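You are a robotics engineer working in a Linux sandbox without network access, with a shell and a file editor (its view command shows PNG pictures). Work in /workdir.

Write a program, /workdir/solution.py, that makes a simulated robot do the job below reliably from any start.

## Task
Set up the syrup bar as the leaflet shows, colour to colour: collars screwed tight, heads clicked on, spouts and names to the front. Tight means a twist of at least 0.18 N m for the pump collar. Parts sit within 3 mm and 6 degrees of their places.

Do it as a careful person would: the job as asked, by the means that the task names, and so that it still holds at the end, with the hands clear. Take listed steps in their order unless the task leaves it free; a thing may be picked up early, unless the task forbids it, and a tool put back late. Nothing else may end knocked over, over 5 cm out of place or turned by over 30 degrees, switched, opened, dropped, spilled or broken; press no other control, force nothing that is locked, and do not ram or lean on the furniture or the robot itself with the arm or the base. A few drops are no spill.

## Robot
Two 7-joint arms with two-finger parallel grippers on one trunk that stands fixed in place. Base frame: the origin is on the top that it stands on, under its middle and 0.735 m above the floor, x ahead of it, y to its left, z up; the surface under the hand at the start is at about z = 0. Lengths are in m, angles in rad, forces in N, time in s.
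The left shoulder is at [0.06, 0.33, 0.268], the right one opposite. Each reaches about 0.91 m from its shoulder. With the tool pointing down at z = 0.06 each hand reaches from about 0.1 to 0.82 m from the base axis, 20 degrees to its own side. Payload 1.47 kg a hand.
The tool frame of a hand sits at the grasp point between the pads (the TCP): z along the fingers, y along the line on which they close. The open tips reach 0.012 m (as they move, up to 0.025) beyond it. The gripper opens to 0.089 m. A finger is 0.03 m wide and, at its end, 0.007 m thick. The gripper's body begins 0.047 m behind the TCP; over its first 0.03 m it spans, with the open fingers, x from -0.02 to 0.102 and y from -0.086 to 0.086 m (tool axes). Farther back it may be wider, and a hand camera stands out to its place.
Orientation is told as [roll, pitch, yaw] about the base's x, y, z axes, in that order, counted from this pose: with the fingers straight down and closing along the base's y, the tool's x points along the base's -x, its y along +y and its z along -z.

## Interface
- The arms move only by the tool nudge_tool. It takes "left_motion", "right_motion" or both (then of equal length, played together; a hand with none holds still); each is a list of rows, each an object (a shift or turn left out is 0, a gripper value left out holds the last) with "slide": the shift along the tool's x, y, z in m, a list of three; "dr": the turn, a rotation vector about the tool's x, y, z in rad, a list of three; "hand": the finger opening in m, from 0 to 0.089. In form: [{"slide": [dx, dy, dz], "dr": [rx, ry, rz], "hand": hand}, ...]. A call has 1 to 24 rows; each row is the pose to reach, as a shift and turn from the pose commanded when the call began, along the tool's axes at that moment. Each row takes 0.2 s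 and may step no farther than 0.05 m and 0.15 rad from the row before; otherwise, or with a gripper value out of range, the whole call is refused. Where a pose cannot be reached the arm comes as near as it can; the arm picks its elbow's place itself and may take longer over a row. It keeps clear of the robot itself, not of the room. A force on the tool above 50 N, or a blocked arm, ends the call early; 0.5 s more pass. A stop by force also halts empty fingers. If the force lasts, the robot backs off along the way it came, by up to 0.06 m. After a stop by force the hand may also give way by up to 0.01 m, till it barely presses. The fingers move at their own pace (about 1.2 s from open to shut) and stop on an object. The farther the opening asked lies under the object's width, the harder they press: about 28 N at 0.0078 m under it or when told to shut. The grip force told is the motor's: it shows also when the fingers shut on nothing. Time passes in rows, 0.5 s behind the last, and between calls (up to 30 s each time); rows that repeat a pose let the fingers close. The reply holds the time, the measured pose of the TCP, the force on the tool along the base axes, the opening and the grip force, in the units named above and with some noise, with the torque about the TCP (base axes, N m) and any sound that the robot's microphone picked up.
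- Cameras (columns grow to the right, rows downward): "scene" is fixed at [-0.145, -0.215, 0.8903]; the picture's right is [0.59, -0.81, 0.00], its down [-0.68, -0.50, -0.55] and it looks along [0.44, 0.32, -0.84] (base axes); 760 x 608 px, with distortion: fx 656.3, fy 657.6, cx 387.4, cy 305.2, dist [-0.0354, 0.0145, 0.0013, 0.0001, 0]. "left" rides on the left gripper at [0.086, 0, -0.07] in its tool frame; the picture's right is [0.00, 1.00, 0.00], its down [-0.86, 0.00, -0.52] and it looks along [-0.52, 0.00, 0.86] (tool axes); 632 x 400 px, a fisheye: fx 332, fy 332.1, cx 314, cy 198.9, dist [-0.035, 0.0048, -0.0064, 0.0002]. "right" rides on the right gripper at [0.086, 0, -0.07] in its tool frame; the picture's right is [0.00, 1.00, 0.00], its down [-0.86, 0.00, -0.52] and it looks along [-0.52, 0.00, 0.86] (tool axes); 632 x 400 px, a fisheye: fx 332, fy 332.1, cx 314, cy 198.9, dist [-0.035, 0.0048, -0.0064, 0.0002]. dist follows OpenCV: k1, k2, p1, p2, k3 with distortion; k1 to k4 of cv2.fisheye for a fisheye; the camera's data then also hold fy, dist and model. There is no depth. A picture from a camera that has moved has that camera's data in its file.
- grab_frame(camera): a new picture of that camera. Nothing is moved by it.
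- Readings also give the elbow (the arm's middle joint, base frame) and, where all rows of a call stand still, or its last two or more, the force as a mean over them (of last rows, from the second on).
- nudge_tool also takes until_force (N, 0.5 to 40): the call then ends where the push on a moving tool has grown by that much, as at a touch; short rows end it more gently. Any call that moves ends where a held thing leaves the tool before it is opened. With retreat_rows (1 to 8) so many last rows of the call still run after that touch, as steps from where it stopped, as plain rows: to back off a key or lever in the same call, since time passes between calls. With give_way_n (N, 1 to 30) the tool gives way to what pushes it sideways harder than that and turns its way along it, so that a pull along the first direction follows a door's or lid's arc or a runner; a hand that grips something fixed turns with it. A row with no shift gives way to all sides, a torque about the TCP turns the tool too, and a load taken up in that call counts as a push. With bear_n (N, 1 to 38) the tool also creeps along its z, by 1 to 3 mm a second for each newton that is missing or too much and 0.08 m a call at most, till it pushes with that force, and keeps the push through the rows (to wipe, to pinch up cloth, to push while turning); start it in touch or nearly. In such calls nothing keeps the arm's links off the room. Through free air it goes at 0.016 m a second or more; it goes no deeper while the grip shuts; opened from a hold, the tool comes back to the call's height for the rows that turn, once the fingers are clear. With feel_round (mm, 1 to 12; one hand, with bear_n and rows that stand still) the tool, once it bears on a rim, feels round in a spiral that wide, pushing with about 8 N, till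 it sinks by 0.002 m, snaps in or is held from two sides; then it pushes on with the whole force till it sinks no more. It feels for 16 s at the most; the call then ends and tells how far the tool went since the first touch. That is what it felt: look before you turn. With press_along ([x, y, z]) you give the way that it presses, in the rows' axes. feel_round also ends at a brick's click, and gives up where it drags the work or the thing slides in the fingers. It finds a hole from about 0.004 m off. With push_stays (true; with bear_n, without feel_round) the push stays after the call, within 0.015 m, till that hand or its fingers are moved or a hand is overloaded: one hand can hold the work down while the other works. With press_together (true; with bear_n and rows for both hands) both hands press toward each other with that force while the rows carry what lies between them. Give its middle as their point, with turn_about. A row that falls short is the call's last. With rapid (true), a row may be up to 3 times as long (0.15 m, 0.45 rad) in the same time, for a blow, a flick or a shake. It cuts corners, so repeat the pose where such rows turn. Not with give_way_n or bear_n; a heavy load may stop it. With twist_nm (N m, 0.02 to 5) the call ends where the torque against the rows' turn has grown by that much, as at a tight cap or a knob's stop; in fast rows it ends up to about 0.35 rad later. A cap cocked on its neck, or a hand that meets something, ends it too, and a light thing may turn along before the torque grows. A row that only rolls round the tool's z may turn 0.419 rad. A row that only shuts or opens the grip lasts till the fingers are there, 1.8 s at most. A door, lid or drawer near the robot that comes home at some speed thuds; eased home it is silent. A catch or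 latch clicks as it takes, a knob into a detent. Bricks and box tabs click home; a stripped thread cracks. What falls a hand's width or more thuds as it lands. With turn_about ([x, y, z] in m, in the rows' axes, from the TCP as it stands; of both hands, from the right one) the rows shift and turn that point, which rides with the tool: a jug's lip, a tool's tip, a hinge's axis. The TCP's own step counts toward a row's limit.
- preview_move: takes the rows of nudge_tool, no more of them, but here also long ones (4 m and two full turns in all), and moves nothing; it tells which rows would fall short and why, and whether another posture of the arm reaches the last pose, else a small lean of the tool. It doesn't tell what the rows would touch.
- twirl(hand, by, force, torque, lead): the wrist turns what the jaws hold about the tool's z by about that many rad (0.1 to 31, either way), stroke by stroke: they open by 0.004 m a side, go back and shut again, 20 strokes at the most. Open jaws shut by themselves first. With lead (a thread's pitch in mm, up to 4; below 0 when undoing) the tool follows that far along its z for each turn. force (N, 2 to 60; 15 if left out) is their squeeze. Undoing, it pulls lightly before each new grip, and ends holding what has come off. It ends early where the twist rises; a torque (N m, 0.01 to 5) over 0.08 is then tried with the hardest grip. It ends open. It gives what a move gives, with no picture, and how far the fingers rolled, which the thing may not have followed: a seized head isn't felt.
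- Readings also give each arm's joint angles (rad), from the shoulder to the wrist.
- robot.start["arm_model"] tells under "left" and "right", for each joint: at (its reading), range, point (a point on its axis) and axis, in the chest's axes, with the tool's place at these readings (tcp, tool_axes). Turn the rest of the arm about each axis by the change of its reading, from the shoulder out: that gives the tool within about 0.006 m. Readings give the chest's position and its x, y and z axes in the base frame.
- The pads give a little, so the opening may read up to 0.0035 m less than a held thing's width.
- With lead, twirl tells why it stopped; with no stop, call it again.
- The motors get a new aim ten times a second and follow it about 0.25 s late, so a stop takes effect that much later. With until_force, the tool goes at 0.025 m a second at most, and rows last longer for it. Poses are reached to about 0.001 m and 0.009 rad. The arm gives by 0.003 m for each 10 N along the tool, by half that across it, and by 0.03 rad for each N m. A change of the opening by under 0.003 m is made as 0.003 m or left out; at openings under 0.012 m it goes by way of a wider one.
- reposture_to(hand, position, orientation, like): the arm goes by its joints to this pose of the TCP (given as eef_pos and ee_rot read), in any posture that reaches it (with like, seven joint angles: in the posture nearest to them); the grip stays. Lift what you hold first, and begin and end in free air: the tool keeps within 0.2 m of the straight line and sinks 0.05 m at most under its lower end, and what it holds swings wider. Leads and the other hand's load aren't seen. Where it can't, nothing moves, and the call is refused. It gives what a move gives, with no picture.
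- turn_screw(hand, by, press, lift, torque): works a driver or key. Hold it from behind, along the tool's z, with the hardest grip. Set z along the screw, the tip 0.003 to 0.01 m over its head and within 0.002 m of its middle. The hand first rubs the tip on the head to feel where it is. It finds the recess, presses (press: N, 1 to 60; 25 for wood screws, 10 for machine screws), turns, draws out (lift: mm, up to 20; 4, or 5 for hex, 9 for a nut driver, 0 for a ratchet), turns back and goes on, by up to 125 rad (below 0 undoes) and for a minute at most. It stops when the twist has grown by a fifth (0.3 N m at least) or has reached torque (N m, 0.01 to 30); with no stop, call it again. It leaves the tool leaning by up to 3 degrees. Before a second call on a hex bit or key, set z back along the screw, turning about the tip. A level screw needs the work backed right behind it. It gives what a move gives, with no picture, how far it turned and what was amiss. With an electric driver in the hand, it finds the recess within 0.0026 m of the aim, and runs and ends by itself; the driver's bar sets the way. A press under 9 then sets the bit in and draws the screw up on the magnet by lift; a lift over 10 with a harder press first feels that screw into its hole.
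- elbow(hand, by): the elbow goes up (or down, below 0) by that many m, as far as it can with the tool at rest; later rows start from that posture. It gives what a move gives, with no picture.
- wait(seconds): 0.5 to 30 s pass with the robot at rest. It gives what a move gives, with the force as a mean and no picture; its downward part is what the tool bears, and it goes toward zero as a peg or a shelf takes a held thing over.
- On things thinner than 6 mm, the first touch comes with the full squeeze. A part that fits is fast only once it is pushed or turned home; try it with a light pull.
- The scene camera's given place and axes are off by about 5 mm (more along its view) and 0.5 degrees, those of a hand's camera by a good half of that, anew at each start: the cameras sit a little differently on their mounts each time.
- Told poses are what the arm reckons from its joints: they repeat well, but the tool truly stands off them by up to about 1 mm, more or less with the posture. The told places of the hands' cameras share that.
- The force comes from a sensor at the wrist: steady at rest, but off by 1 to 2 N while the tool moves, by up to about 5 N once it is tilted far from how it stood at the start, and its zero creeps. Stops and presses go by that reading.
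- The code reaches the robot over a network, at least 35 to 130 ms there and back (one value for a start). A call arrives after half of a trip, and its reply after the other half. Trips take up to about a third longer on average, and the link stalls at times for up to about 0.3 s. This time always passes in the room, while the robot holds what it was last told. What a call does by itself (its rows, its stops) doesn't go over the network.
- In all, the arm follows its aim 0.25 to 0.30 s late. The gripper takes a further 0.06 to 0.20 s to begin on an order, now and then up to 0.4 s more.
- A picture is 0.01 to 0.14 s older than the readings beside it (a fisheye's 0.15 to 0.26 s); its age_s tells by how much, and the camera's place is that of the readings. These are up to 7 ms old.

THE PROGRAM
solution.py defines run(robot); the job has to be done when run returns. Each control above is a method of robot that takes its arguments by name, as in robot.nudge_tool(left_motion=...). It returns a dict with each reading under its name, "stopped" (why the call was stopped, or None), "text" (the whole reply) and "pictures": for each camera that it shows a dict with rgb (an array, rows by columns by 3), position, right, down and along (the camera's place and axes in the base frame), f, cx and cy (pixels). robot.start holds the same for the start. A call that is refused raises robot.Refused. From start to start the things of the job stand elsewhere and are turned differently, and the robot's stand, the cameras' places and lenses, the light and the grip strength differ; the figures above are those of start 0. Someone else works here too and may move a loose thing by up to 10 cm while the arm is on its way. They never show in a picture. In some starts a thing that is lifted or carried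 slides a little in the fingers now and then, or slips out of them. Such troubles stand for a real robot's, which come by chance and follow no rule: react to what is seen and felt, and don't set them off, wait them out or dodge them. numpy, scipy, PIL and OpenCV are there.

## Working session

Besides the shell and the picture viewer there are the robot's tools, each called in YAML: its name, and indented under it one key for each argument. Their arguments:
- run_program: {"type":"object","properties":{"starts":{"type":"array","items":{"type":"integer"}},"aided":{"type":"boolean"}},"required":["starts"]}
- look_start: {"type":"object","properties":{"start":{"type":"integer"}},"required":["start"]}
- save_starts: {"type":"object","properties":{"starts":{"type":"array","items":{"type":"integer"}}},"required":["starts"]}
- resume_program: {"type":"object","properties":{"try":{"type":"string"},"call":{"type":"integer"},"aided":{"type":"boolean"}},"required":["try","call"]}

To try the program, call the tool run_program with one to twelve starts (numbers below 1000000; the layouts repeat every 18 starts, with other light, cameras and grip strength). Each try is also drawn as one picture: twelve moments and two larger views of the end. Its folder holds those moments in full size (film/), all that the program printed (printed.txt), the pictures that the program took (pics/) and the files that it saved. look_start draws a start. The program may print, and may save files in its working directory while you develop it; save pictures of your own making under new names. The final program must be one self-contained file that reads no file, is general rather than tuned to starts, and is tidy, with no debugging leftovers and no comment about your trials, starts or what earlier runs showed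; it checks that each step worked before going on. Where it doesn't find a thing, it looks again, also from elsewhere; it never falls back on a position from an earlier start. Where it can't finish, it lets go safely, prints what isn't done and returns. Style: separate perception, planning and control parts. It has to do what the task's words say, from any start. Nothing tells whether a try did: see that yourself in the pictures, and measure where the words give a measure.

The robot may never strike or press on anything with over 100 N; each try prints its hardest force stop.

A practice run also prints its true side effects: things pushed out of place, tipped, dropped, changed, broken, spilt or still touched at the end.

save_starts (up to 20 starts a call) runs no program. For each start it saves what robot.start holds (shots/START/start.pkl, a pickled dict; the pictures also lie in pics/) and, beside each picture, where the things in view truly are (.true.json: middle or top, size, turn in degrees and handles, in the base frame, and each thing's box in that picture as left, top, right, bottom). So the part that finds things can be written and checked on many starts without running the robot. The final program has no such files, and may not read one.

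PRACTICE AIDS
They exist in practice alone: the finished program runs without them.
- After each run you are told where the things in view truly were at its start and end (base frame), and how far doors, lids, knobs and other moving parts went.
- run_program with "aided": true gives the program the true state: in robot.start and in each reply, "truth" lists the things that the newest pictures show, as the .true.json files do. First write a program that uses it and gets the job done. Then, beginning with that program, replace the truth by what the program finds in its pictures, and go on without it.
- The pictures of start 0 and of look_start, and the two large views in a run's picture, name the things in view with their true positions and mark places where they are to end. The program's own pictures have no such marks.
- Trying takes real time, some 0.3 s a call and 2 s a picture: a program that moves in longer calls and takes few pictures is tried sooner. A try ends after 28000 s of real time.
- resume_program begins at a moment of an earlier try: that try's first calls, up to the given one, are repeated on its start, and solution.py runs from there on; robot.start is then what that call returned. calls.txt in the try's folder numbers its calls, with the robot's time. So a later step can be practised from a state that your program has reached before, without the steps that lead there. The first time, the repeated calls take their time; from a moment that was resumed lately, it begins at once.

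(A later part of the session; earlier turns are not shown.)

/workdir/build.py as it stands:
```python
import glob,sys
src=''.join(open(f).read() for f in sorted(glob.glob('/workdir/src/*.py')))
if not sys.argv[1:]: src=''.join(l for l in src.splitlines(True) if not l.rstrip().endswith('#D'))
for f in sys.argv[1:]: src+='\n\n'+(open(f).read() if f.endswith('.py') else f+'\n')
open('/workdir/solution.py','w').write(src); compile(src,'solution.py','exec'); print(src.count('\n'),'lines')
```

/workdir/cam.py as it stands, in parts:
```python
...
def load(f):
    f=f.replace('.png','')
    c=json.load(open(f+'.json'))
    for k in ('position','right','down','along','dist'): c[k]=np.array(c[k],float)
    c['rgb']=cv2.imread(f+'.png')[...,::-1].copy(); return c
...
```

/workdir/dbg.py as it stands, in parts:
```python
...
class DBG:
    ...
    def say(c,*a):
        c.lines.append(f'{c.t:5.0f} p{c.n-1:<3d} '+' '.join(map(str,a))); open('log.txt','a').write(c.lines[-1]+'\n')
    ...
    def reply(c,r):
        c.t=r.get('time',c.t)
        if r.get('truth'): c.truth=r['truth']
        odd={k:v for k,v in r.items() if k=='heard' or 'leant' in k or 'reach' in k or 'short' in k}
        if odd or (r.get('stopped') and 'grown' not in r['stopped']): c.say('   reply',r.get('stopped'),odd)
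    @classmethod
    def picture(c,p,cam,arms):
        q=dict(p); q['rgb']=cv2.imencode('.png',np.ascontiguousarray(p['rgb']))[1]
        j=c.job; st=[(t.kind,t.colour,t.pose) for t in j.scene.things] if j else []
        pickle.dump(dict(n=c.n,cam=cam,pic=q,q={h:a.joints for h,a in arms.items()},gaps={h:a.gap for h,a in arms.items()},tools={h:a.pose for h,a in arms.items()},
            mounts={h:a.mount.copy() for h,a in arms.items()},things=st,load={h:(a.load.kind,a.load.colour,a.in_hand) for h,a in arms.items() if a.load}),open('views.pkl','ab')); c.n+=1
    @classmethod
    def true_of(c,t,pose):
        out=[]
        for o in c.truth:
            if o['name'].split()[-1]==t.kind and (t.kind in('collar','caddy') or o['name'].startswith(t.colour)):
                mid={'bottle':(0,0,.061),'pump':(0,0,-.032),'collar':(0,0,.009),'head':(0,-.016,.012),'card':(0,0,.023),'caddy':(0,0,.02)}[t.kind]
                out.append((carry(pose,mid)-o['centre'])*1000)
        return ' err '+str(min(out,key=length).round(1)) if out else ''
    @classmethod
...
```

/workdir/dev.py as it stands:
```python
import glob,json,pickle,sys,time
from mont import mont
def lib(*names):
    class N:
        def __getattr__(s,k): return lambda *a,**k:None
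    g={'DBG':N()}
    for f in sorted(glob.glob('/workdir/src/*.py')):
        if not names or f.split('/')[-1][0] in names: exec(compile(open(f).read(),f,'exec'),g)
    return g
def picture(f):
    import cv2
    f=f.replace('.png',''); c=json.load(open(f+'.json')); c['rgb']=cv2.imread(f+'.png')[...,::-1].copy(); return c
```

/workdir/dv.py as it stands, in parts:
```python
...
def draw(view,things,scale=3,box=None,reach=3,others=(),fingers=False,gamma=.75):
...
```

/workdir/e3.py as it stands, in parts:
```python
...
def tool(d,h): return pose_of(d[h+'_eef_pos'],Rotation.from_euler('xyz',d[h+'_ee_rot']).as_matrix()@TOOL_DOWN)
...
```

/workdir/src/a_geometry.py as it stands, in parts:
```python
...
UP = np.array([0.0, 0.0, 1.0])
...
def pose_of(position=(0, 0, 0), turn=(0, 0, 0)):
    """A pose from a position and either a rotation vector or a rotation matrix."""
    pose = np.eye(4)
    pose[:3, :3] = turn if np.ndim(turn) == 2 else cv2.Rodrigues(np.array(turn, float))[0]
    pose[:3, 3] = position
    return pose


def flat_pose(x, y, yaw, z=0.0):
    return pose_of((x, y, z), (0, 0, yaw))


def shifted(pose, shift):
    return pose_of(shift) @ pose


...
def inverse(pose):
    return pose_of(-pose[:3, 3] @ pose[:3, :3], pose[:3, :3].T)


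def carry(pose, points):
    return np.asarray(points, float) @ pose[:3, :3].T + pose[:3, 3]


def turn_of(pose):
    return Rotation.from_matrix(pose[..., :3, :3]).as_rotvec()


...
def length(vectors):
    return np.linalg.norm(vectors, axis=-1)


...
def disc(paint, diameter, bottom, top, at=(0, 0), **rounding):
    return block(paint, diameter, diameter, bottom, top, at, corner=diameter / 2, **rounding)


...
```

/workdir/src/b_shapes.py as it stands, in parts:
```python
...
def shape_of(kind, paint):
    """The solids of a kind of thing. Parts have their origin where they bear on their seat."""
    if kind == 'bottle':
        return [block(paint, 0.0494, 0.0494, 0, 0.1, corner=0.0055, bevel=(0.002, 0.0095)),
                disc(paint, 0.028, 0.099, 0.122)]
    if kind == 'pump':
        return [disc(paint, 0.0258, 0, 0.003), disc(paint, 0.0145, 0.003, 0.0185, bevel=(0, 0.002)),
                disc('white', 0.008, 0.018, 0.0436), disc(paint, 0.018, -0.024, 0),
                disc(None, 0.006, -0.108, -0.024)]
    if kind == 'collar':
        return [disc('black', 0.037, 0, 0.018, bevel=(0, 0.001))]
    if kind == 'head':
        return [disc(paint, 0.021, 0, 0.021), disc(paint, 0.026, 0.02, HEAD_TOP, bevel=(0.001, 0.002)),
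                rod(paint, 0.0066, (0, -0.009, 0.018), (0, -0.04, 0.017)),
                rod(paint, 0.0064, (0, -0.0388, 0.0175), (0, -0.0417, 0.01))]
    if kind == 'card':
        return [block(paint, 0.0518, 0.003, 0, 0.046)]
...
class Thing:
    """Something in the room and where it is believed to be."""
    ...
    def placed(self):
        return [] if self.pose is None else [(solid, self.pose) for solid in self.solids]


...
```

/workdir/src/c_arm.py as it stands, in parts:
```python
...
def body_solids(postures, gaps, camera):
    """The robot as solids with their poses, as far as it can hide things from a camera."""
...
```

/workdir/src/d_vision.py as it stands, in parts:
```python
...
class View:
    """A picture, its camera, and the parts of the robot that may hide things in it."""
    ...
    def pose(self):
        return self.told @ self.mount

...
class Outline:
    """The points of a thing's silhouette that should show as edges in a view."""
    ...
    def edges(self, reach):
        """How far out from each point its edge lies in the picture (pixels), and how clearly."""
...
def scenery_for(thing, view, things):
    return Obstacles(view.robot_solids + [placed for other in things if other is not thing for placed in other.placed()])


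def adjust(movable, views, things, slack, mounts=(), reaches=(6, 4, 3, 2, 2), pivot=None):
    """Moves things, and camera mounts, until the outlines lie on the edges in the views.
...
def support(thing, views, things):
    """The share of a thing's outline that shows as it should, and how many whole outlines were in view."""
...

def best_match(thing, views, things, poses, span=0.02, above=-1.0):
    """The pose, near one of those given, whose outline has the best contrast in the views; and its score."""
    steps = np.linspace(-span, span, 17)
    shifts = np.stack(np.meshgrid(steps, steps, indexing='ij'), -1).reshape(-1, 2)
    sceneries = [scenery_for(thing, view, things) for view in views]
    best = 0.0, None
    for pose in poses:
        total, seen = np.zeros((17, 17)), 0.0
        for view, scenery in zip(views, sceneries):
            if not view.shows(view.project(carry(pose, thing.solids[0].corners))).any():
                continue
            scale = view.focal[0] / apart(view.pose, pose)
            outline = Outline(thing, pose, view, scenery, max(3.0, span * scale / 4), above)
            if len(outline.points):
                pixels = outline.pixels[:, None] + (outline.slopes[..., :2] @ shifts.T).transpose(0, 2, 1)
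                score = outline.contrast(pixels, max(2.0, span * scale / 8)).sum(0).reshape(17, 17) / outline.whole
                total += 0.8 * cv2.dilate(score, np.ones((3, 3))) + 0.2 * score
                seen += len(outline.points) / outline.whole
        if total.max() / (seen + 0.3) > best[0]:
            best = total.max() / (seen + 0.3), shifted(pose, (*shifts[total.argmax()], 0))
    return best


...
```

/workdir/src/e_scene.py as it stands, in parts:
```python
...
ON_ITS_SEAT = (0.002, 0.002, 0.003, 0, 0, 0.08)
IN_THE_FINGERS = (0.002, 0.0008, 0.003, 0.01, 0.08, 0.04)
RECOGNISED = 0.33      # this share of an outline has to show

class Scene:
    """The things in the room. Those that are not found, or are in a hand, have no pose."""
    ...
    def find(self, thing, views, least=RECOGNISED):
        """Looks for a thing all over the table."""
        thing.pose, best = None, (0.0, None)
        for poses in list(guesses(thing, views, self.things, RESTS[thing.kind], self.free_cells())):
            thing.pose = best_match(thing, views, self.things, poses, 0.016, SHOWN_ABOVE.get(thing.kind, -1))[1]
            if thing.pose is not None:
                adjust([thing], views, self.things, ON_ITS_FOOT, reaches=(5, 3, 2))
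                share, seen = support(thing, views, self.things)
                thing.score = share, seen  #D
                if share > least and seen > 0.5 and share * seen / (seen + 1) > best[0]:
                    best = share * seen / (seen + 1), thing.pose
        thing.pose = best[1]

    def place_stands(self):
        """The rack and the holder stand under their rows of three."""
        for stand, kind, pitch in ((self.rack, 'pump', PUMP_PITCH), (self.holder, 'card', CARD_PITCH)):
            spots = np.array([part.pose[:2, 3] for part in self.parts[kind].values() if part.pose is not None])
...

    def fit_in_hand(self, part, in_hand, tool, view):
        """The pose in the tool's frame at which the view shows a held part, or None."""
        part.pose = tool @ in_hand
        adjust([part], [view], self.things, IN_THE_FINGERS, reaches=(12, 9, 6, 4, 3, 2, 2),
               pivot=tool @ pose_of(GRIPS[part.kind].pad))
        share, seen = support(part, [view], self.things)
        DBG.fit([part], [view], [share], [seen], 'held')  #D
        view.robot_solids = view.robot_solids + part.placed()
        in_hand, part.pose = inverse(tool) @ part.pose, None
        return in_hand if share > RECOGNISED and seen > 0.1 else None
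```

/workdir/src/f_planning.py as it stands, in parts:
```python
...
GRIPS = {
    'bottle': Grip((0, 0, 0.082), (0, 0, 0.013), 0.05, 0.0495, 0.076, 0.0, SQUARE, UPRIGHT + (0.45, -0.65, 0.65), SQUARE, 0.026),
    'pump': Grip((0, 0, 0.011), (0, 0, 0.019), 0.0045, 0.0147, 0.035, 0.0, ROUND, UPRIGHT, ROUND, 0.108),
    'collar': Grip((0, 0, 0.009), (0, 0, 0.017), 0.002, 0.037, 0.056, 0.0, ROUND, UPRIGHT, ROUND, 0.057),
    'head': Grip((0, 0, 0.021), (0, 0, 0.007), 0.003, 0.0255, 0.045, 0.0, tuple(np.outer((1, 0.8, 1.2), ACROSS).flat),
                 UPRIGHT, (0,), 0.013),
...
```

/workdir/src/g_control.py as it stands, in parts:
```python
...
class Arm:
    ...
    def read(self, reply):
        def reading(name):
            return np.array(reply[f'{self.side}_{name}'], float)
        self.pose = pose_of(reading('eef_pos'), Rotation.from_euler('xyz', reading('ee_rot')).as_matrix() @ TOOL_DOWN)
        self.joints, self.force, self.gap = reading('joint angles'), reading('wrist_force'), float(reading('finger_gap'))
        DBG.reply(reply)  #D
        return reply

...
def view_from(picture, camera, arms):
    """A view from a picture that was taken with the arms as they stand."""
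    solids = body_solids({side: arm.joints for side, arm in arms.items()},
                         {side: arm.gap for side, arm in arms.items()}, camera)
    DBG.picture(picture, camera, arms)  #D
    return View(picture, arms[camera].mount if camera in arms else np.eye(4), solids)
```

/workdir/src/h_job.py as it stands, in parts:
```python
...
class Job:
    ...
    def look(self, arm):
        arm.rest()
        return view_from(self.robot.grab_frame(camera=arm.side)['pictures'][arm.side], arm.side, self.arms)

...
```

```bash
cd /workdir; cat >> dv.py <<'EOF'
def runviews(d):
    """views of a debug run: each with .things (believed before the look), .load, .tools"""
    out=[]; f=open(glob.glob(f'runs/{d}*')[0]+'/views.pkl','rb')
    while True:
        try: r=pickle.load(f)
        except EOFError: break
        out.append(r)
    return out
def rv(r):
    p=dict(r['pic']); p['rgb']=cv2.imdecode(p['rgb'],1); c=r['cam']
    v=View(p,r['mounts'].get(c,np.eye(4)).copy(),body_solids(r['q'],r['gaps'],c)); v.name=f"p{r['n']} {c}"; v.raw=p['rgb']; v.cam=c
    v.tool=r['tools'].get(c); v.things=[Thing(k,col,P) for k,col,P in r['things']]; v.load=r['load'].get(c); v.r=r
    return v
def thing(v,kind,col=None): return next(t for t in v.things if t.kind==kind and t.colour==col)
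EOF
cat > /tmp/a.py <<'EOF'
from dv import *
R=runviews('015'); ims=[]
for n in (34,35,36,39):
    v=rv(R[n])
    if v.load: t=Thing(v.load[0],v.load[1],v.tool@v.load[2])
    else: t=thing(v,'pump','green')
    ims.append(draw(v,[t],scale=3,box=600,others=[x for x in v.things if x is not t],fingers=True))
cv2.imwrite('v/a.png',np.vstack([np.hstack(ims[:2]),np.hstack(ims[2:])]))
EOF
PYTHONPATH=. python3 /tmp/a.py
```

```text
Traceback (most recent call last):
  File "/tmp/a.py", line 1, in <module>
    from dv import *
  File "/workdir/dv.py", line 1, in <module>
    from dev import *
  File "/workdir/dev.py", line 2, in <module>
    from mont import mont
  File "/workdir/mont.py", line 1, in <module>
    import cv2,numpy as np,sys
ModuleNotFoundError: No module named 'cv2'
```

View /workdir/v/a.png

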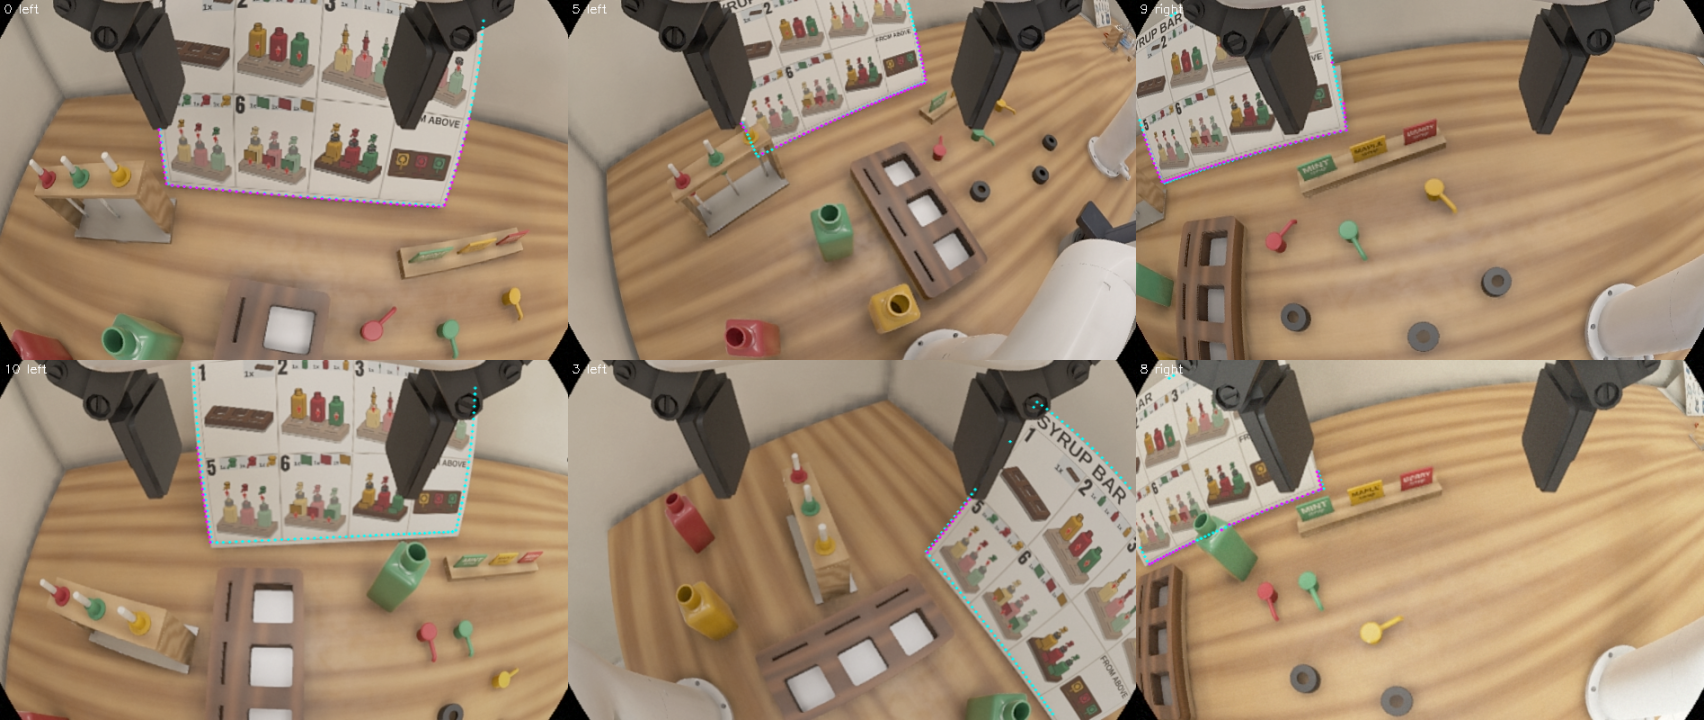

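```bash
cd /workdir; echo $PYTHONPATH; cp /tmp/a.py x.py; python3 x.py
```

```text
(no output)
```

View /workdir/v/a.png

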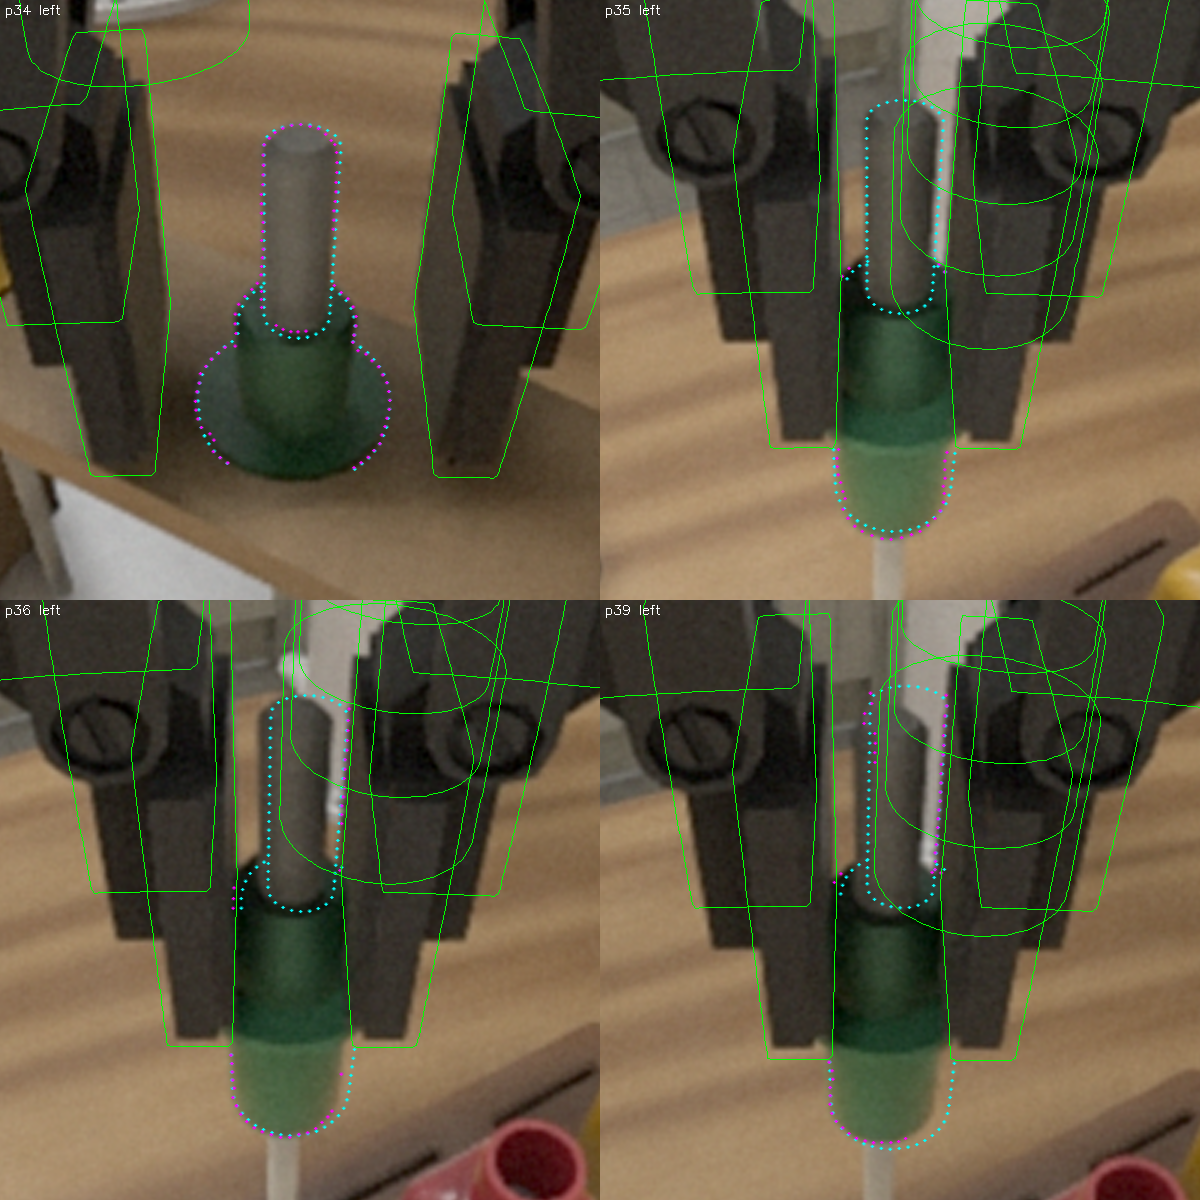

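```bash
cd /workdir; cat > x.py <<'EOF'
from dv import *
R=runviews('015'); ims=[]
nom=rv(R[35]).load[2]; print(nom)
def model(d,l,b,td,tl):
    t=Thing('pump','green'); t.solids[2].paint=None; t.solids[3]=disc('green',d,-l,0,bevel=(b,0)); t.solids[4]=disc('white',td,-tl,-l); return t
for n in (35,36,37,48):
    v=rv(R[n]); t=model(.016,.026,.001,.005,.108); t.pose=v.tool@nom
    im=draw(v,[t],scale=5,others=[x for x in v.things if x.pose is not None],reach=3)
    o=Outline(t,t.pose,v,scenery_for(t,v,v.things)); c=((v.size-o.pixels.mean(0))*5).astype(int); ims.append(im[c[1]-450:c[1]+450,c[0]-200:c[0]+200])
    d,w=o.edges(3); z=carry(inverse(t.pose),o.points)
    for lo,hi in ((-.0235,-.003),(-.027,-.0235),(-.1,-.03),(-.11,-.105)):
        m=(z[:,2]>lo)&(z[:,2]<hi)
        if m.any(): print(n,lo,m.sum(),w[m].mean().round(2),np.average(d[m],weights=w[m]+1e-6).round(2),end=' | ')
    print()
cv2.imwrite('v/a.png',np.hstack(ims))
EOF
python3 x.py
```

```text
[[ 1.   -0.01  0.   -0.  ]
 [-0.01 -1.   -0.    0.  ]
 [ 0.    0.   -1.    0.03]
 [ 0.    0.    0.    1.  ]]
35 -0.0235 9 0.94 0.24 | 35 -0.027 17 0.82 1.92 | 35 -0.1 34 0.55 0.53 | 35 -0.11 5 0.0 -2.85 | 
36 -0.0235 8 0.7 0.8 | 36 -0.027 17 0.32 1.9 | 36 -0.1 34 0.37 0.58 | 36 -0.11 5 0.43 -0.36 | 
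37 -0.0235 8 0.99 0.08 | 37 -0.027 17 0.56 1.14 | 37 -0.1 34 0.57 0.36 | 37 -0.11 5 0.07 0.12 | 
48 -0.0235 8 0.01 -1.82 | 48 -0.027 17 0.0 -3.08 | 48 -0.1 32 0.02 0.03 | 48 -0.11 5 0.01 -2.09 | 
```

View /workdir/v/a.png

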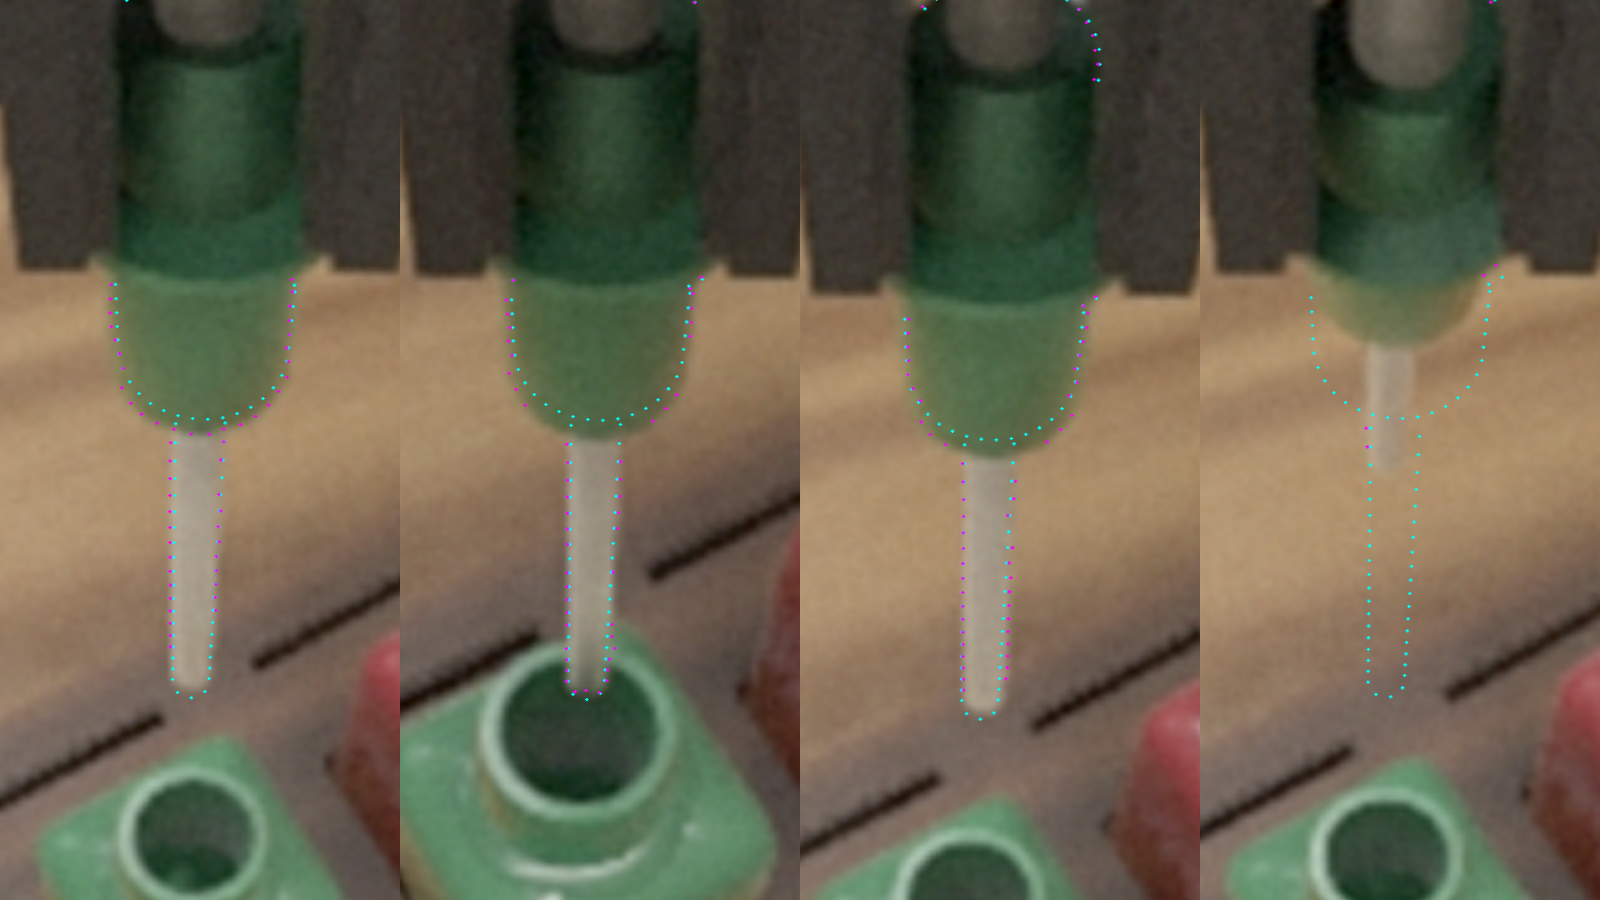

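```bash
cd /workdir; head -38 runs/015_start16/log.txt | cut -c1-150 | grep -v reply
```

```text
   62 p13  survey [] [array([ 3.2,  4.3, -3.3]), array([ 3. , -0.8, -1.8])]
   89 p14     fit yellow bottle 0.73/1.00 [317.8 468.3   0.5] 53.2 0.0  err [-0.2  0.3  0.5]
   98 p15     fit yellow bottle 0.69/1.00 [318.  467.6  -0.2] 53.3 0.0  err [ 0.  -0.4 -0.2]
  104 p16     fit yellow bottle 0.61/1.00 [317.8 467.5  -1. ] 52.7 0.0  err [-0.2 -0.5 -1. ]
  106 p16  took yellow bottle l [318.2 467.9  94.5] F [0.  0.3 0.4] gap 0.0495 q [-0.5 -0.4 -0.   2.8 -0.   0.7  0.4]
  117 p17     held yellow bottle 0.55/1.00 [362.  243.9 232.4] 1.6 0.4  err [-0.1  0.3 -0.6]
  117 p17     fit caddy 0.80/0.86 [347.3 164.    0.7] -88.2 0.0  err [0.3 1.  0.7]
  126 p18     held yellow bottle 0.67/1.00 [363.  246.5  49. ] 1.8 0.6  err [ 0.1 -0.1 -1. ]
  126 p18     fit caddy 0.73/0.70 [347.4 163.6   0.5] -88.2 0.0  err [0.4 0.6 0.5]
  128 p18  over yellow bottle l [362.9 243.9 139.9] F [-0.1 -0.1 -1.5] gap 0.0495 q [ 0.3 -0.4  0.   2.7  0.   0.8  0.3]
  133 p18  down -1.4 True yellow bottle l [363.  244.1 108.7] F [ 0.3 -0.2 -0.1] gap 0.0495 q [ 0.3 -0.3  0.   2.7  0.   0.7  0.3]
  137 p19     fit yellow bottle 0.75/0.81 [362.2 244.1  12.4] 3.2 0.0  err [-0.8 -0.9 -1.6]
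  137 p19  verify [-0.  -0.2 -2.1] 1.4 yellow bottle l [362.4 244.6 138.7] F [ 0.  -0.2 -0.1] gap 0.076 q [ 0.2 -0.4  0.   2.7  0.   0.8  0.3]
  141 p20     fit red bottle 0.70/1.00 [233.5 478.4  -0.4] 47.9 0.0  err [ 0.5  1.4 -0.4]
  150 p21     fit red bottle 0.75/1.00 [232.6 476.1  -0.5] 48.4 0.0  err [-0.4 -0.9 -0.5]
  156 p22     fit red bottle 0.60/1.00 [232.5 475.8  -0.6] 48.6 0.0  err [-0.5 -1.2 -0.6]
  158 p22  took red bottle l [234.9 478.8  94.8] F [-0.4 -0.2  0. ] gap 0.05 q [-0.7 -0.4 -0.   2.8  0.   1.   0.1]
  166 p23     held red bottle 0.61/1.00 [364.2 162.8 233.1] -88.7 1.5  err [-0.9  1.5  0.1]
  166 p23     fit caddy 0.63/0.40 [346.8 163.7   0.6] -88.0 0.0  err [-0.2  0.7  0.6]
  175 p24     held red bottle 0.58/1.00 [364.6 165.1  48.8] -88.4 1.0  err [-0.6  1.  -0.2]
  175 p24     fit caddy 0.70/0.39 [346.8 163.6   0.7] -88.2 0.0  err [-0.2  0.6  0.7]
  177 p24  over red bottle l [365.4 160.  138.7] F [-0.4  0.2 -1.7] gap 0.05 q [ 0.6 -0.1  0.   2.5 -0.2  1.  -0.8]
  182 p24  down -0.8 True red bottle l [365.3 160.3 108.6] F [-0.6  0.2  0. ] gap 0.05 q [ 0.6 -0.1  0.   2.5 -0.2  0.9 -0.7]
  186 p25     fit red bottle 0.66/0.78 [364.  164.   13.6] -85.6 0.0  err [-1.  -0.  -0.4]
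  186 p25  verify [ 0.1 -0.3 -1. ] 2.6 red bottle l [365.2 160.1 138.9] F [-0.3  0.2  0. ] gap 0.076 q [ 0.6 -0.1  0.   2.5 -0.2  1.  -0.8]
  199 p26     fit green bottle 0.67/1.00 [205.4 202.1  -0.8] 21.5 0.0  err [ 0.4  1.1 -0.8]
  209 p27     fit green bottle 0.56/1.00 [205.7 201.1  -1.3] 21.3 0.0  err [ 0.7  0.1 -1.3]
  215 p28     fit green bottle 0.41/0.90 [205.8 200.9  -1.7] 21.2 0.0  err [ 0.8 -0.1 -1.7]
  217 p28  took green bottle r [205.3 201.6  93.9] F [ 0.7 -0.2 -0.1] gap 0.0495 q [ 1.3  0.4  0.1  1.9 -0.   0.8 -0.6]
  224 p29     held green bottle 0.39/0.89 [367.8  83.7 231.8] 1.7 0.4  err [ 0.4 -1.5 -2.2]
  224 p29     fit caddy 0.67/0.46 [347.4 164.2   0.8] -88.2 0.0  err [0.4 1.2 0.8]
  234 p30     held green bottle 0.38/0.93 [367.   85.4  49.5] 1.8 0.2  err [ 1.  -0.3 -1.5]
  234 p30     fit caddy 0.76/0.31 [347.8 164.    0.5] -88.3 0.0  err [0.8 1.  0.5]
  235 p30  over green bottle r [366.9  85.8 139.8] F [ 0.3  0.3 -2. ] gap 0.0495 q [ 0.9  0.3 -0.   2.   0.   0.9 -0.7]
  241 p30  down -2.5 True green bottle r [367.5  85.  108.1] F [ 0.7 -0.4 -1.8] gap 0.0495 q [ 0.9  0.3 -0.   2.   0.   0.8 -0.7]
```

```bash
cd /workdir; python3 - <<'EOF'
import json,glob
f=sorted(glob.glob('shots/0/pics/*left*.true.json'))[0]
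for t in json.load(open(f))[:20] if isinstance(json.load(open(f)),list) else [json.load(open(f))]:
    print(str(t)[:330])
EOF
```

```text
{'time_s': 0.0, 'things': [{'name': 'syrup caddy', 'centre': [0.276, 0.207, 0.02], 'size': [0.256, 0.114, 0.04], 'yaw': 170.0, 'tilt': 0, 'foot_top_z': [0.0, 0.04], 'box': [263, -143, 471, 100]}, {'name': 'yellow syrup bottle', 'centre': [0.182, 0.338, 0.061], 'size': [0.05, 0.05, 0.122], 'yaw': 73.0, 'tilt': 0, 'foot_top_z': [0
```

```bash
cd /workdir; python3 - <<'EOF'
import re
def sub(f,a,b):
    s=open(f).read(); assert s.count(a)==1,(f,a,s.count(a)); open(f,'w').write(s.replace(a,b))
sub('src/b_shapes.py',"""disc(paint, 0.018, -0.024, 0),
                disc(None, 0.006, -0.108, -0.024)]""","""disc(paint, 0.0164, -0.029, 0, bevel=(0.001, 0)),
                disc('white', 0.0055, -0.108, -0.029)]""")
sub('src/d_vision.py',"span=0.02, above=-1.0):","span=0.02, above=-1.0, axes=np.eye(3)[:2]):")
sub('src/d_vision.py',"-1).reshape(-1, 2)\n    sceneries","-1).reshape(-1, 2) @ axes\n    sceneries")
sub('src/d_vision.py',"outline.slopes[..., :2] @ shifts.T","outline.slopes @ shifts.T")
sub('src/d_vision.py',"shifted(pose, (*shifts[total.argmax()], 0))","shifted(pose, shifts[total.argmax()])")
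s=open('src/e_scene.py').read()
i=s.index("    def fit_in_hand")
s=s[:i]+'''    def fit_in_hand(self, part, in_hand, tool, view):
        """The pose in the tool's frame at which the view shows a held part, or None. It may have slid or swung."""
        pad = tool @ pose_of(GRIPS[part.kind].pad)
        swings = [pad @ pose_of(turn=(0, swing, 0)) @ inverse(pad) @ tool @ in_hand for swing in SWINGS]
        slid = best_match(part, [view], self.things, swings, 0.008, axes=tool[:3, [0, 2]].T)[1]
        best = RECOGNISED, None
        for part.pose, slack, doubt in ((tool @ in_hand, HELD_STILL, 0), (slid, IN_THE_FINGERS, 0.08)):
            if part.pose is not None:
                adjust([part], [view], self.things, slack, reaches=(4, 3, 2, 2), pivot=pad)
                share, seen = support(part, [view], self.things)
                DBG.fit([part], [view], [share], [seen], 'held')  #D
                if share - doubt > best[0] and seen > 0.1:
                    best = share, part.pose
        part.pose = best[1]
        view.robot_solids = view.robot_solids + part.placed()
        part.pose = None
        return None if best[1] is None else inverse(tool) @ best[1]
'''
s=s.replace("IN_THE_FINGERS = (0.002, 0.0008, 0.003, 0.01, 0.08, 0.04)\n","HELD_STILL = (0.0002, 0.0001, 0.0002, 0.001, 0.004, 0.02)\nIN_THE_FINGERS = (0.001, 0.0003, 0.002, 0.002, 0.05, 0.1)\nSWINGS = np.linspace(-0.4, 0.4, 21)\n")
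s=s.replace("""        thing.pose = best[1]

    def place_stands""","""        thing.pose = best[1]
        if thing.kind == 'card' and thing.pose is not None and thing.pose[:3, 1] @ thing.pose[:3, 3] < 0:
            thing.pose = thing.pose @ flat_pose(0, 0, np.pi)

    def place_stands""")
open('src/e_scene.py','w').write(s)
sub('src/h_job.py',"""        return view_from(self.robot.grab_frame(camera=arm.side)['pictures'][arm.side], arm.side, self.arms)""",
"""        reply = self.robot.grab_frame(camera=arm.side)
        DBG.reply(reply)  #D
        return view_from(reply['pictures'][arm.side], arm.side, self.arms)""")
sub('dbg.py',"things=st,","things=st,truth=c.truth,")
sub('dbg.py',"out.append((carry(pose,mid)-o['centre'])*1000)","out.append(((carry(pose,mid)-o['centre'])*1000,o))")
sub('dbg.py',"return ' err '+str(min(out,key=length).round(1)) if out else ''","""if not out: return ''
        e,o=min(out,key=lambda e:length(e[0])); s=f" err {e.round(1)} true {o['yaw']} {o['tilt']}"
        for a in c.job.arms.values():
            if a.load is t: s+=f" inh {(carry(inverse(a.pose),o['centre'])*1000).round(1)}"
        return s""")
sub('dbg.py',"(r.get('stopped') and 'grown' not in r['stopped']): c.say('   reply',r.get('stopped'),odd)","(r.get('stopped') and 'as was asked' not in r['stopped']): c.say('   reply',str(r.get('stopped'))[:150],odd)")
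EOF
cat > x.py <<'EOF'
from dv import *
import dv
R=runviews('015'); nom=rv(R[35]).load[2]
class D:
    def __getattr__(s,k): return lambda *a,**k:None
    def fit(s,b,v,sh,se,tag): T=inverse(v[0].tool)@b[0].pose; print('   %.2f %.2f'%(sh[0],se[0]),T[:3,3]*1000,np.degrees(turn_of(T@inverse(nom))),end='')
Scene.fit_in_hand.__globals__['DBG']=D()
for n in range(35,52):
    v=rv(R[n]); S=Scene(); S.things=v.things; t=thing(v,'pump','green'); t0=time.time(); print(n,end='')
    r=S.fit_in_hand(t,nom,v.tool,v); print('  %.2fs'%(time.time()-t0))
EOF
python3 x.py
```

```text
35   0.35 0.75 [-0.23  0.08 29.79] [-0.02 -0.08 -0.02]   0.44 0.79 [ 5.84 -0.08 23.28] [-0.11 -5.67 -1.59]  0.12s
36   0.31 0.75 [-0.08  0.04 29.86] [-0.    0.03 -0.04]   0.35 0.78 [ 6.6  -0.15 22.95] [-0.1  -5.75 -1.57]  0.12s
37   0.39 0.76 [-0.14 -0.04 29.82] [ 0.02 -0.    0.01]   0.38 0.79 [ 6.07 -0.26 26.04] [-0.   -8.87 -0.37]  0.12s
38   0.29 0.75 [-0.17 -0.   29.81] [ 0.01 -0.04 -0.  ]   0.34 0.78 [ 6.37 -0.08 24.14] [-0.01 -7.39 -0.3 ]  0.11s
39   0.27 0.75 [-0.21  0.02 29.8 ] [ 0.   -0.06  0.02]   0.38 0.79 [ 6.7  -0.03 21.67] [-0.02 -6.43 -0.4 ]  0.12s
40   0.15 0.75 [-0.11  0.03 29.86] [-0.   -0.    0.01]   0.35 0.78 [ 6.23 -0.05 22.36] [-0.02 -8.41 -0.36]  0.12s
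41   0.13 0.75 [-0.13  0.02 29.84] [-0.   -0.02  0.01]   0.33 0.78 [ 6.16 -0.01 21.81] [-0.02 -9.44 -0.28]  0.11s
42   0.11 0.73 [-0.11  0.03 29.85] [-0.  0. -0.]   0.33 0.75 [ 4.33 -0.12 23.65] [-0.11 -8.62 -1.37]  0.11s
43   0.10 0.77 [-0.12  0.02 29.84] [-0. -0.  0.]   0.30 0.77 [ 5.18 -0.12 22.12] [-0.09 -9.7  -0.96]  0.11s
44   0.09 0.75 [-0.11  0.03 29.86] [-0. -0. -0.]   0.29 0.75 [ 3.96 -0.06 23.04] [-0.05 -9.4  -0.51]  0.11s
45   0.05 0.74 [-0.12  0.02 29.84] [ 0. -0.  0.]   0.23 0.75 [ 5.2  -0.04 24.08] [  0.05 -15.5    0.33]  0.12s
46   0.07 0.77 [-0.11  0.02 29.85] [-0.   -0.   -0.01]   0.24 0.73 [ 4.75 -0.02 24.49] [  0.09 -17.47   0.54]  0.11s
47   0.05 0.75 [-0.1   0.03 29.86] [ 0.   -0.   -0.01]   0.27 0.70 [ 1.17  0.17 25.26] [ -0.29 -15.66  -1.99]  0.12s
48   0.06 0.74 [-0.11  0.03 29.85] [ 0. -0. -0.]   0.28 0.66 [ 0.34  0.01 24.44] [ -0.02 -22.89  -0.12]  0.11s
49   0.12 0.75 [-0.11  0.02 29.85] [ 0. -0. -0.]   0.32 0.71 [-8.63  0.02 36.51] [  0.02 -13.48   0.18]  0.10s
50   0.11 0.75 [-0.11  0.03 29.85] [-0. -0. -0.]   0.40 0.70 [ 0.06  0.23 26.7 ] [ -0.05 -16.94  -0.26]  0.10s
51   0.10 0.75 [-0.11  0.03 29.86] [ 0.   -0.   -0.01]   0.30 0.71 [-7.57  0.03 35.74] [  0.1  -14.06   0.72]  0.11s
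```

```bash
cd /workdir; python3 - <<'EOF'
s=open('src/e_scene.py').read()
i=s.index("    def fit_in_hand")
s=s[:i]+'''    def fit_in_hand(self, load, in_hand, tool, view):
        """The pose in the tool's frame at which the view shows a held part, or None. It may have sunk or swung."""
        part, pad = Thing(load.kind, load.colour), tool @ pose_of(GRIPS[load.kind].pad)
        for solid in part.solids:
            if solid.paint == 'white' and solid.frame[2, 3] > 0:
                solid.paint = None      # white does not show in the shadow of the fingers
        swings = [pad @ pose_of(turn=(0, swing, 0)) @ inverse(pad) @ tool @ in_hand for swing in SWINGS]
        slid = best_match(part, [view], self.things, swings, 0.008, axes=np.array([0.03 * tool[:3, 0], UP]))[1]
        best = RECOGNISED, None
        for part.pose, slack, doubt in ((tool @ in_hand, HELD_STILL, 0), (slid, IN_THE_FINGERS, 0.08)):
            if part.pose is not None:
                adjust([part], [view], self.things, slack, reaches=(4, 3, 2, 2), pivot=pad)
                share, seen = support(part, [view], self.things)
                DBG.fit([part], [view], [share], [seen], 'held')  #D
                if share - doubt > best[0] and seen > 0.1:
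                    best = share, part.pose
        part.pose = best[1]
        view.robot_solids = view.robot_solids + part.placed()
        return None if part.pose is None else inverse(tool) @ part.pose
'''
s=s.replace("IN_THE_FINGERS = (0.001, 0.0003, 0.002, 0.002, 0.05, 0.1)","IN_THE_FINGERS = (0.0002, 0.0002, 0.002, 0.002, 0.05, 0.1)")
open('src/e_scene.py','w').write(s)
s=open('dbg.py').read()
s=s.replace("if a.load is t:","if a.load and str(a.load)==str(t):"); open('dbg.py','w').write(s)
EOF
python3 x.py
```

```text
35   0.63 0.62 [-0.24  0.08 29.79] [-0.02 -0.09 -0.02]   0.57 0.67 [-1.14  0.04 36.64] [-0.03 -7.48 -0.47]  0.10s
36   0.55 0.62 [-0.08  0.04 29.85] [-0.    0.03 -0.05]   0.55 0.62 [-0.26  0.06 29.98] [ 0.01  0.41 -1.09]  0.11s
37   0.67 0.64 [-0.15 -0.04 29.82] [ 0.03 -0.01  0.02]   0.67 0.64 [-0.27 -0.07 29.89] [ 0.13  0.1  -0.1 ]  0.09s
38   0.51 0.62 [-0.18 -0.01 29.81] [ 0.01 -0.04 -0.  ]   0.53 0.63 [-0.24 -0.02 29.63] [ 0.01  0.22 -0.72]  0.09s
39   0.48 0.62 [-0.24  0.02 29.78] [ 0.   -0.08  0.02]   0.51 0.63 [-0.46  0.05 29.44] [ 0.01 -0.57 -0.42]  0.09s
40   0.28 0.62 [-0.11  0.03 29.86] [-0.   -0.    0.01]   0.46 0.62 [-0.49  0.01 30.22] [ 0.03 -4.22  0.3 ]  0.09s
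41   0.23 0.63 [-0.13  0.03 29.84] [-0.   -0.02  0.  ]   0.44 0.61 [-1.03  0.05 29.71] [ 0.   -4.41 -0.05]  0.09s
42   0.20 0.60 [-0.11  0.03 29.85] [-0.  0. -0.]   0.44 0.59 [-1.08  0.04 29.85] [ 0.   -5.18 -0.09]  0.09s
43   0.17 0.65 [-0.13  0.02 29.84] [-0. -0.  0.]   0.38 0.62 [-1.41  0.04 29.7 ] [ 0.04 -5.59  0.51]  0.08s
44   0.14 0.63 [-0.11  0.03 29.86] [-0. -0. -0.]   0.35 0.60 [-1.52 -0.02 29.44] [ 0.08 -6.15  1.21]  0.09s
45   0.08 0.62 [-0.12  0.02 29.84] [ 0. -0.  0.]   0.32 0.58 [-1.62 -0.07 28.82] [ 0.18 -7.7   2.16]  0.08s
46   0.13 0.66 [-0.11  0.02 29.85] [-0.   -0.   -0.01]   0.36 0.58 [-1.82 -0.06 28.83] [ 0.2  -9.93  1.95]  0.08s
47   0.06 0.63 [-0.1   0.03 29.86] [-0.   -0.   -0.01]   0.31 0.52 [-3.51  0.1  37.72] [ -0.1  -22.33  -0.51]  0.09s
48   0.03 0.61 [-0.11  0.02 29.85] [-0. -0. -0.]   0.31 0.54 [-2.88  0.03 29.41] [ -0.05 -15.09  -0.34]  0.09s
49   0.06 0.62 [-0.11  0.02 29.85] [ 0. -0. -0.]   0.39 0.54 [-3.19 -0.01 29.75] [ -0.01 -15.26  -0.08]  0.09s
50   0.08 0.63 [-0.11  0.03 29.85] [-0.   -0.01 -0.  ]   0.32 0.53 [-3.21  0.14 30.32] [ -0.12 -15.29  -0.82]  0.09s
51   0.05 0.63 [-0.11  0.02 29.86] [-0. -0. -0.]   0.39 0.52 [-2.93 -0.05 29.74] [  0.03 -15.41   0.18]  0.10s
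```

```bash
cd /workdir; python3 - <<'EOF'
s=open('src/d_vision.py').read()
a="        if total.max() / (seen + 0.3) > best[0]:\n"
s=s.replace(a,"        total *= 1 - 0.1 * length(shifts).reshape(17, 17) / span\n"+a); open('src/d_vision.py','w').write(s)
EOF
python3 x.py | cut -c50- | sed -n '1p;13p'; sed -i "s/best = RECOGNISED, None/best = 0.7 * RECOGNISED, None/" src/e_scene.py; python3 build.py dbg.py 'DBG.STOP=4'
```

```text
0.02]   0.63 0.63 [-0.18  0.17 29.42] [-0.03 -0.34 -0.49]  0.08s
0.01]   0.28 0.54 [-2.45  0.15 29.26] [ -0.35 -13.78  -2.49]  0.09s
1569 lines
```

run_program:
  starts: [16]
  aided: true

```text
start 16: the program ran to its end; ended at 1040 s after 681 calls; force stops 0; side effects: none; picture: runs/016_start16/film.png
truly, at the start (base frame, m): syrup caddy middle [0.347, 0.163, 0.02], turned -88.0 degrees; yellow syrup bottle middle [0.318, 0.468, 0.061], turned -37.0 degrees; yellow syrup pump middle [0.429, 0.349, 0.088], turned -120.0 degrees; yellow name card middle [0.428, -0.124, 0.028], turned -103.0 degrees; red syrup bottle middle [0.233, 0.477, 0.061], turned -43.0 degrees; red syrup pump middle [0.491, 0.456, 0.088], turned -120.0 degrees; red name card middle [0.41, -0.202, 0.028], turned -103.0 degrees; green syrup bottle middle [0.205, 0.201, 0.061], turned -159.0 degrees; green syrup pump middle [0.46, 0.402, 0.088], turned -120.0 degrees; green name card middle [0.445, -0.046, 0.028], turned -103.0 degrees; pump collar middle [0.163, 0.014, 0.009], turned -69.0 degrees; yellow pump head middle [0.293, -0.159, 0.012], turned -75.0 degrees; pump collar middle [0.17, -0.052, 0.009], turned -10.0 degrees; red pump head middle [0.331, -0.031, 0.012], turned -115.0 degrees; pump collar middle [0.214, -0.192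, 0.009], turned -121.0 degrees; green pump head middle [0.235, -0.073, 0.012], turned -119.0 degrees
truly, at the end (base frame, m): syrup caddy middle [0.347, 0.163, 0.02], turned -88.0 degrees; yellow syrup bottle middle [0.363, 0.244, 0.075], turned -88.0 degrees; yellow syrup pump middle [0.429, 0.349, 0.088], turned -120.0 degrees; yellow name card middle [0.428, -0.124, 0.028], turned -103.0 degrees; red syrup bottle middle [0.365, 0.164, 0.075], turned -179.0 degrees; red syrup pump middle [0.491, 0.456, 0.088], turned -120.0 degrees; red name card middle [0.41, -0.202, 0.028], turned -103.0 degrees; green syrup bottle middle [0.367, 0.084, 0.075], turned -176.0 degrees; green syrup pump middle [0.367, 0.085, 0.104], turned -147.0 degrees; green name card middle [0.445, -0.046, 0.028], turned -103.0 degrees; pump collar middle [0.163, 0.014, 0.009], turned -69.0 degrees; yellow pump head middle [0.293, -0.159, 0.012], turned -75.0 degrees; pump collar middle [0.17, -0.052, 0.009], turned -10.0 degrees; red pump head middle [0.331, -0.031, 0.012], turned -115.0 degrees; pump collar middle [0.214, -0.192, 0.009], turned -121.0 degrees; green pump head middle [0.235, -0.073, 0.012], turned -119.0 degrees
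Trying again: the green bottle does not go in
Trying again: the green bottle does not go in
Trying again: not where it was: red pump
Trying again: not where it was: red pump
Stopped: debug stop
done 4 pictures 172 cpu 95
```

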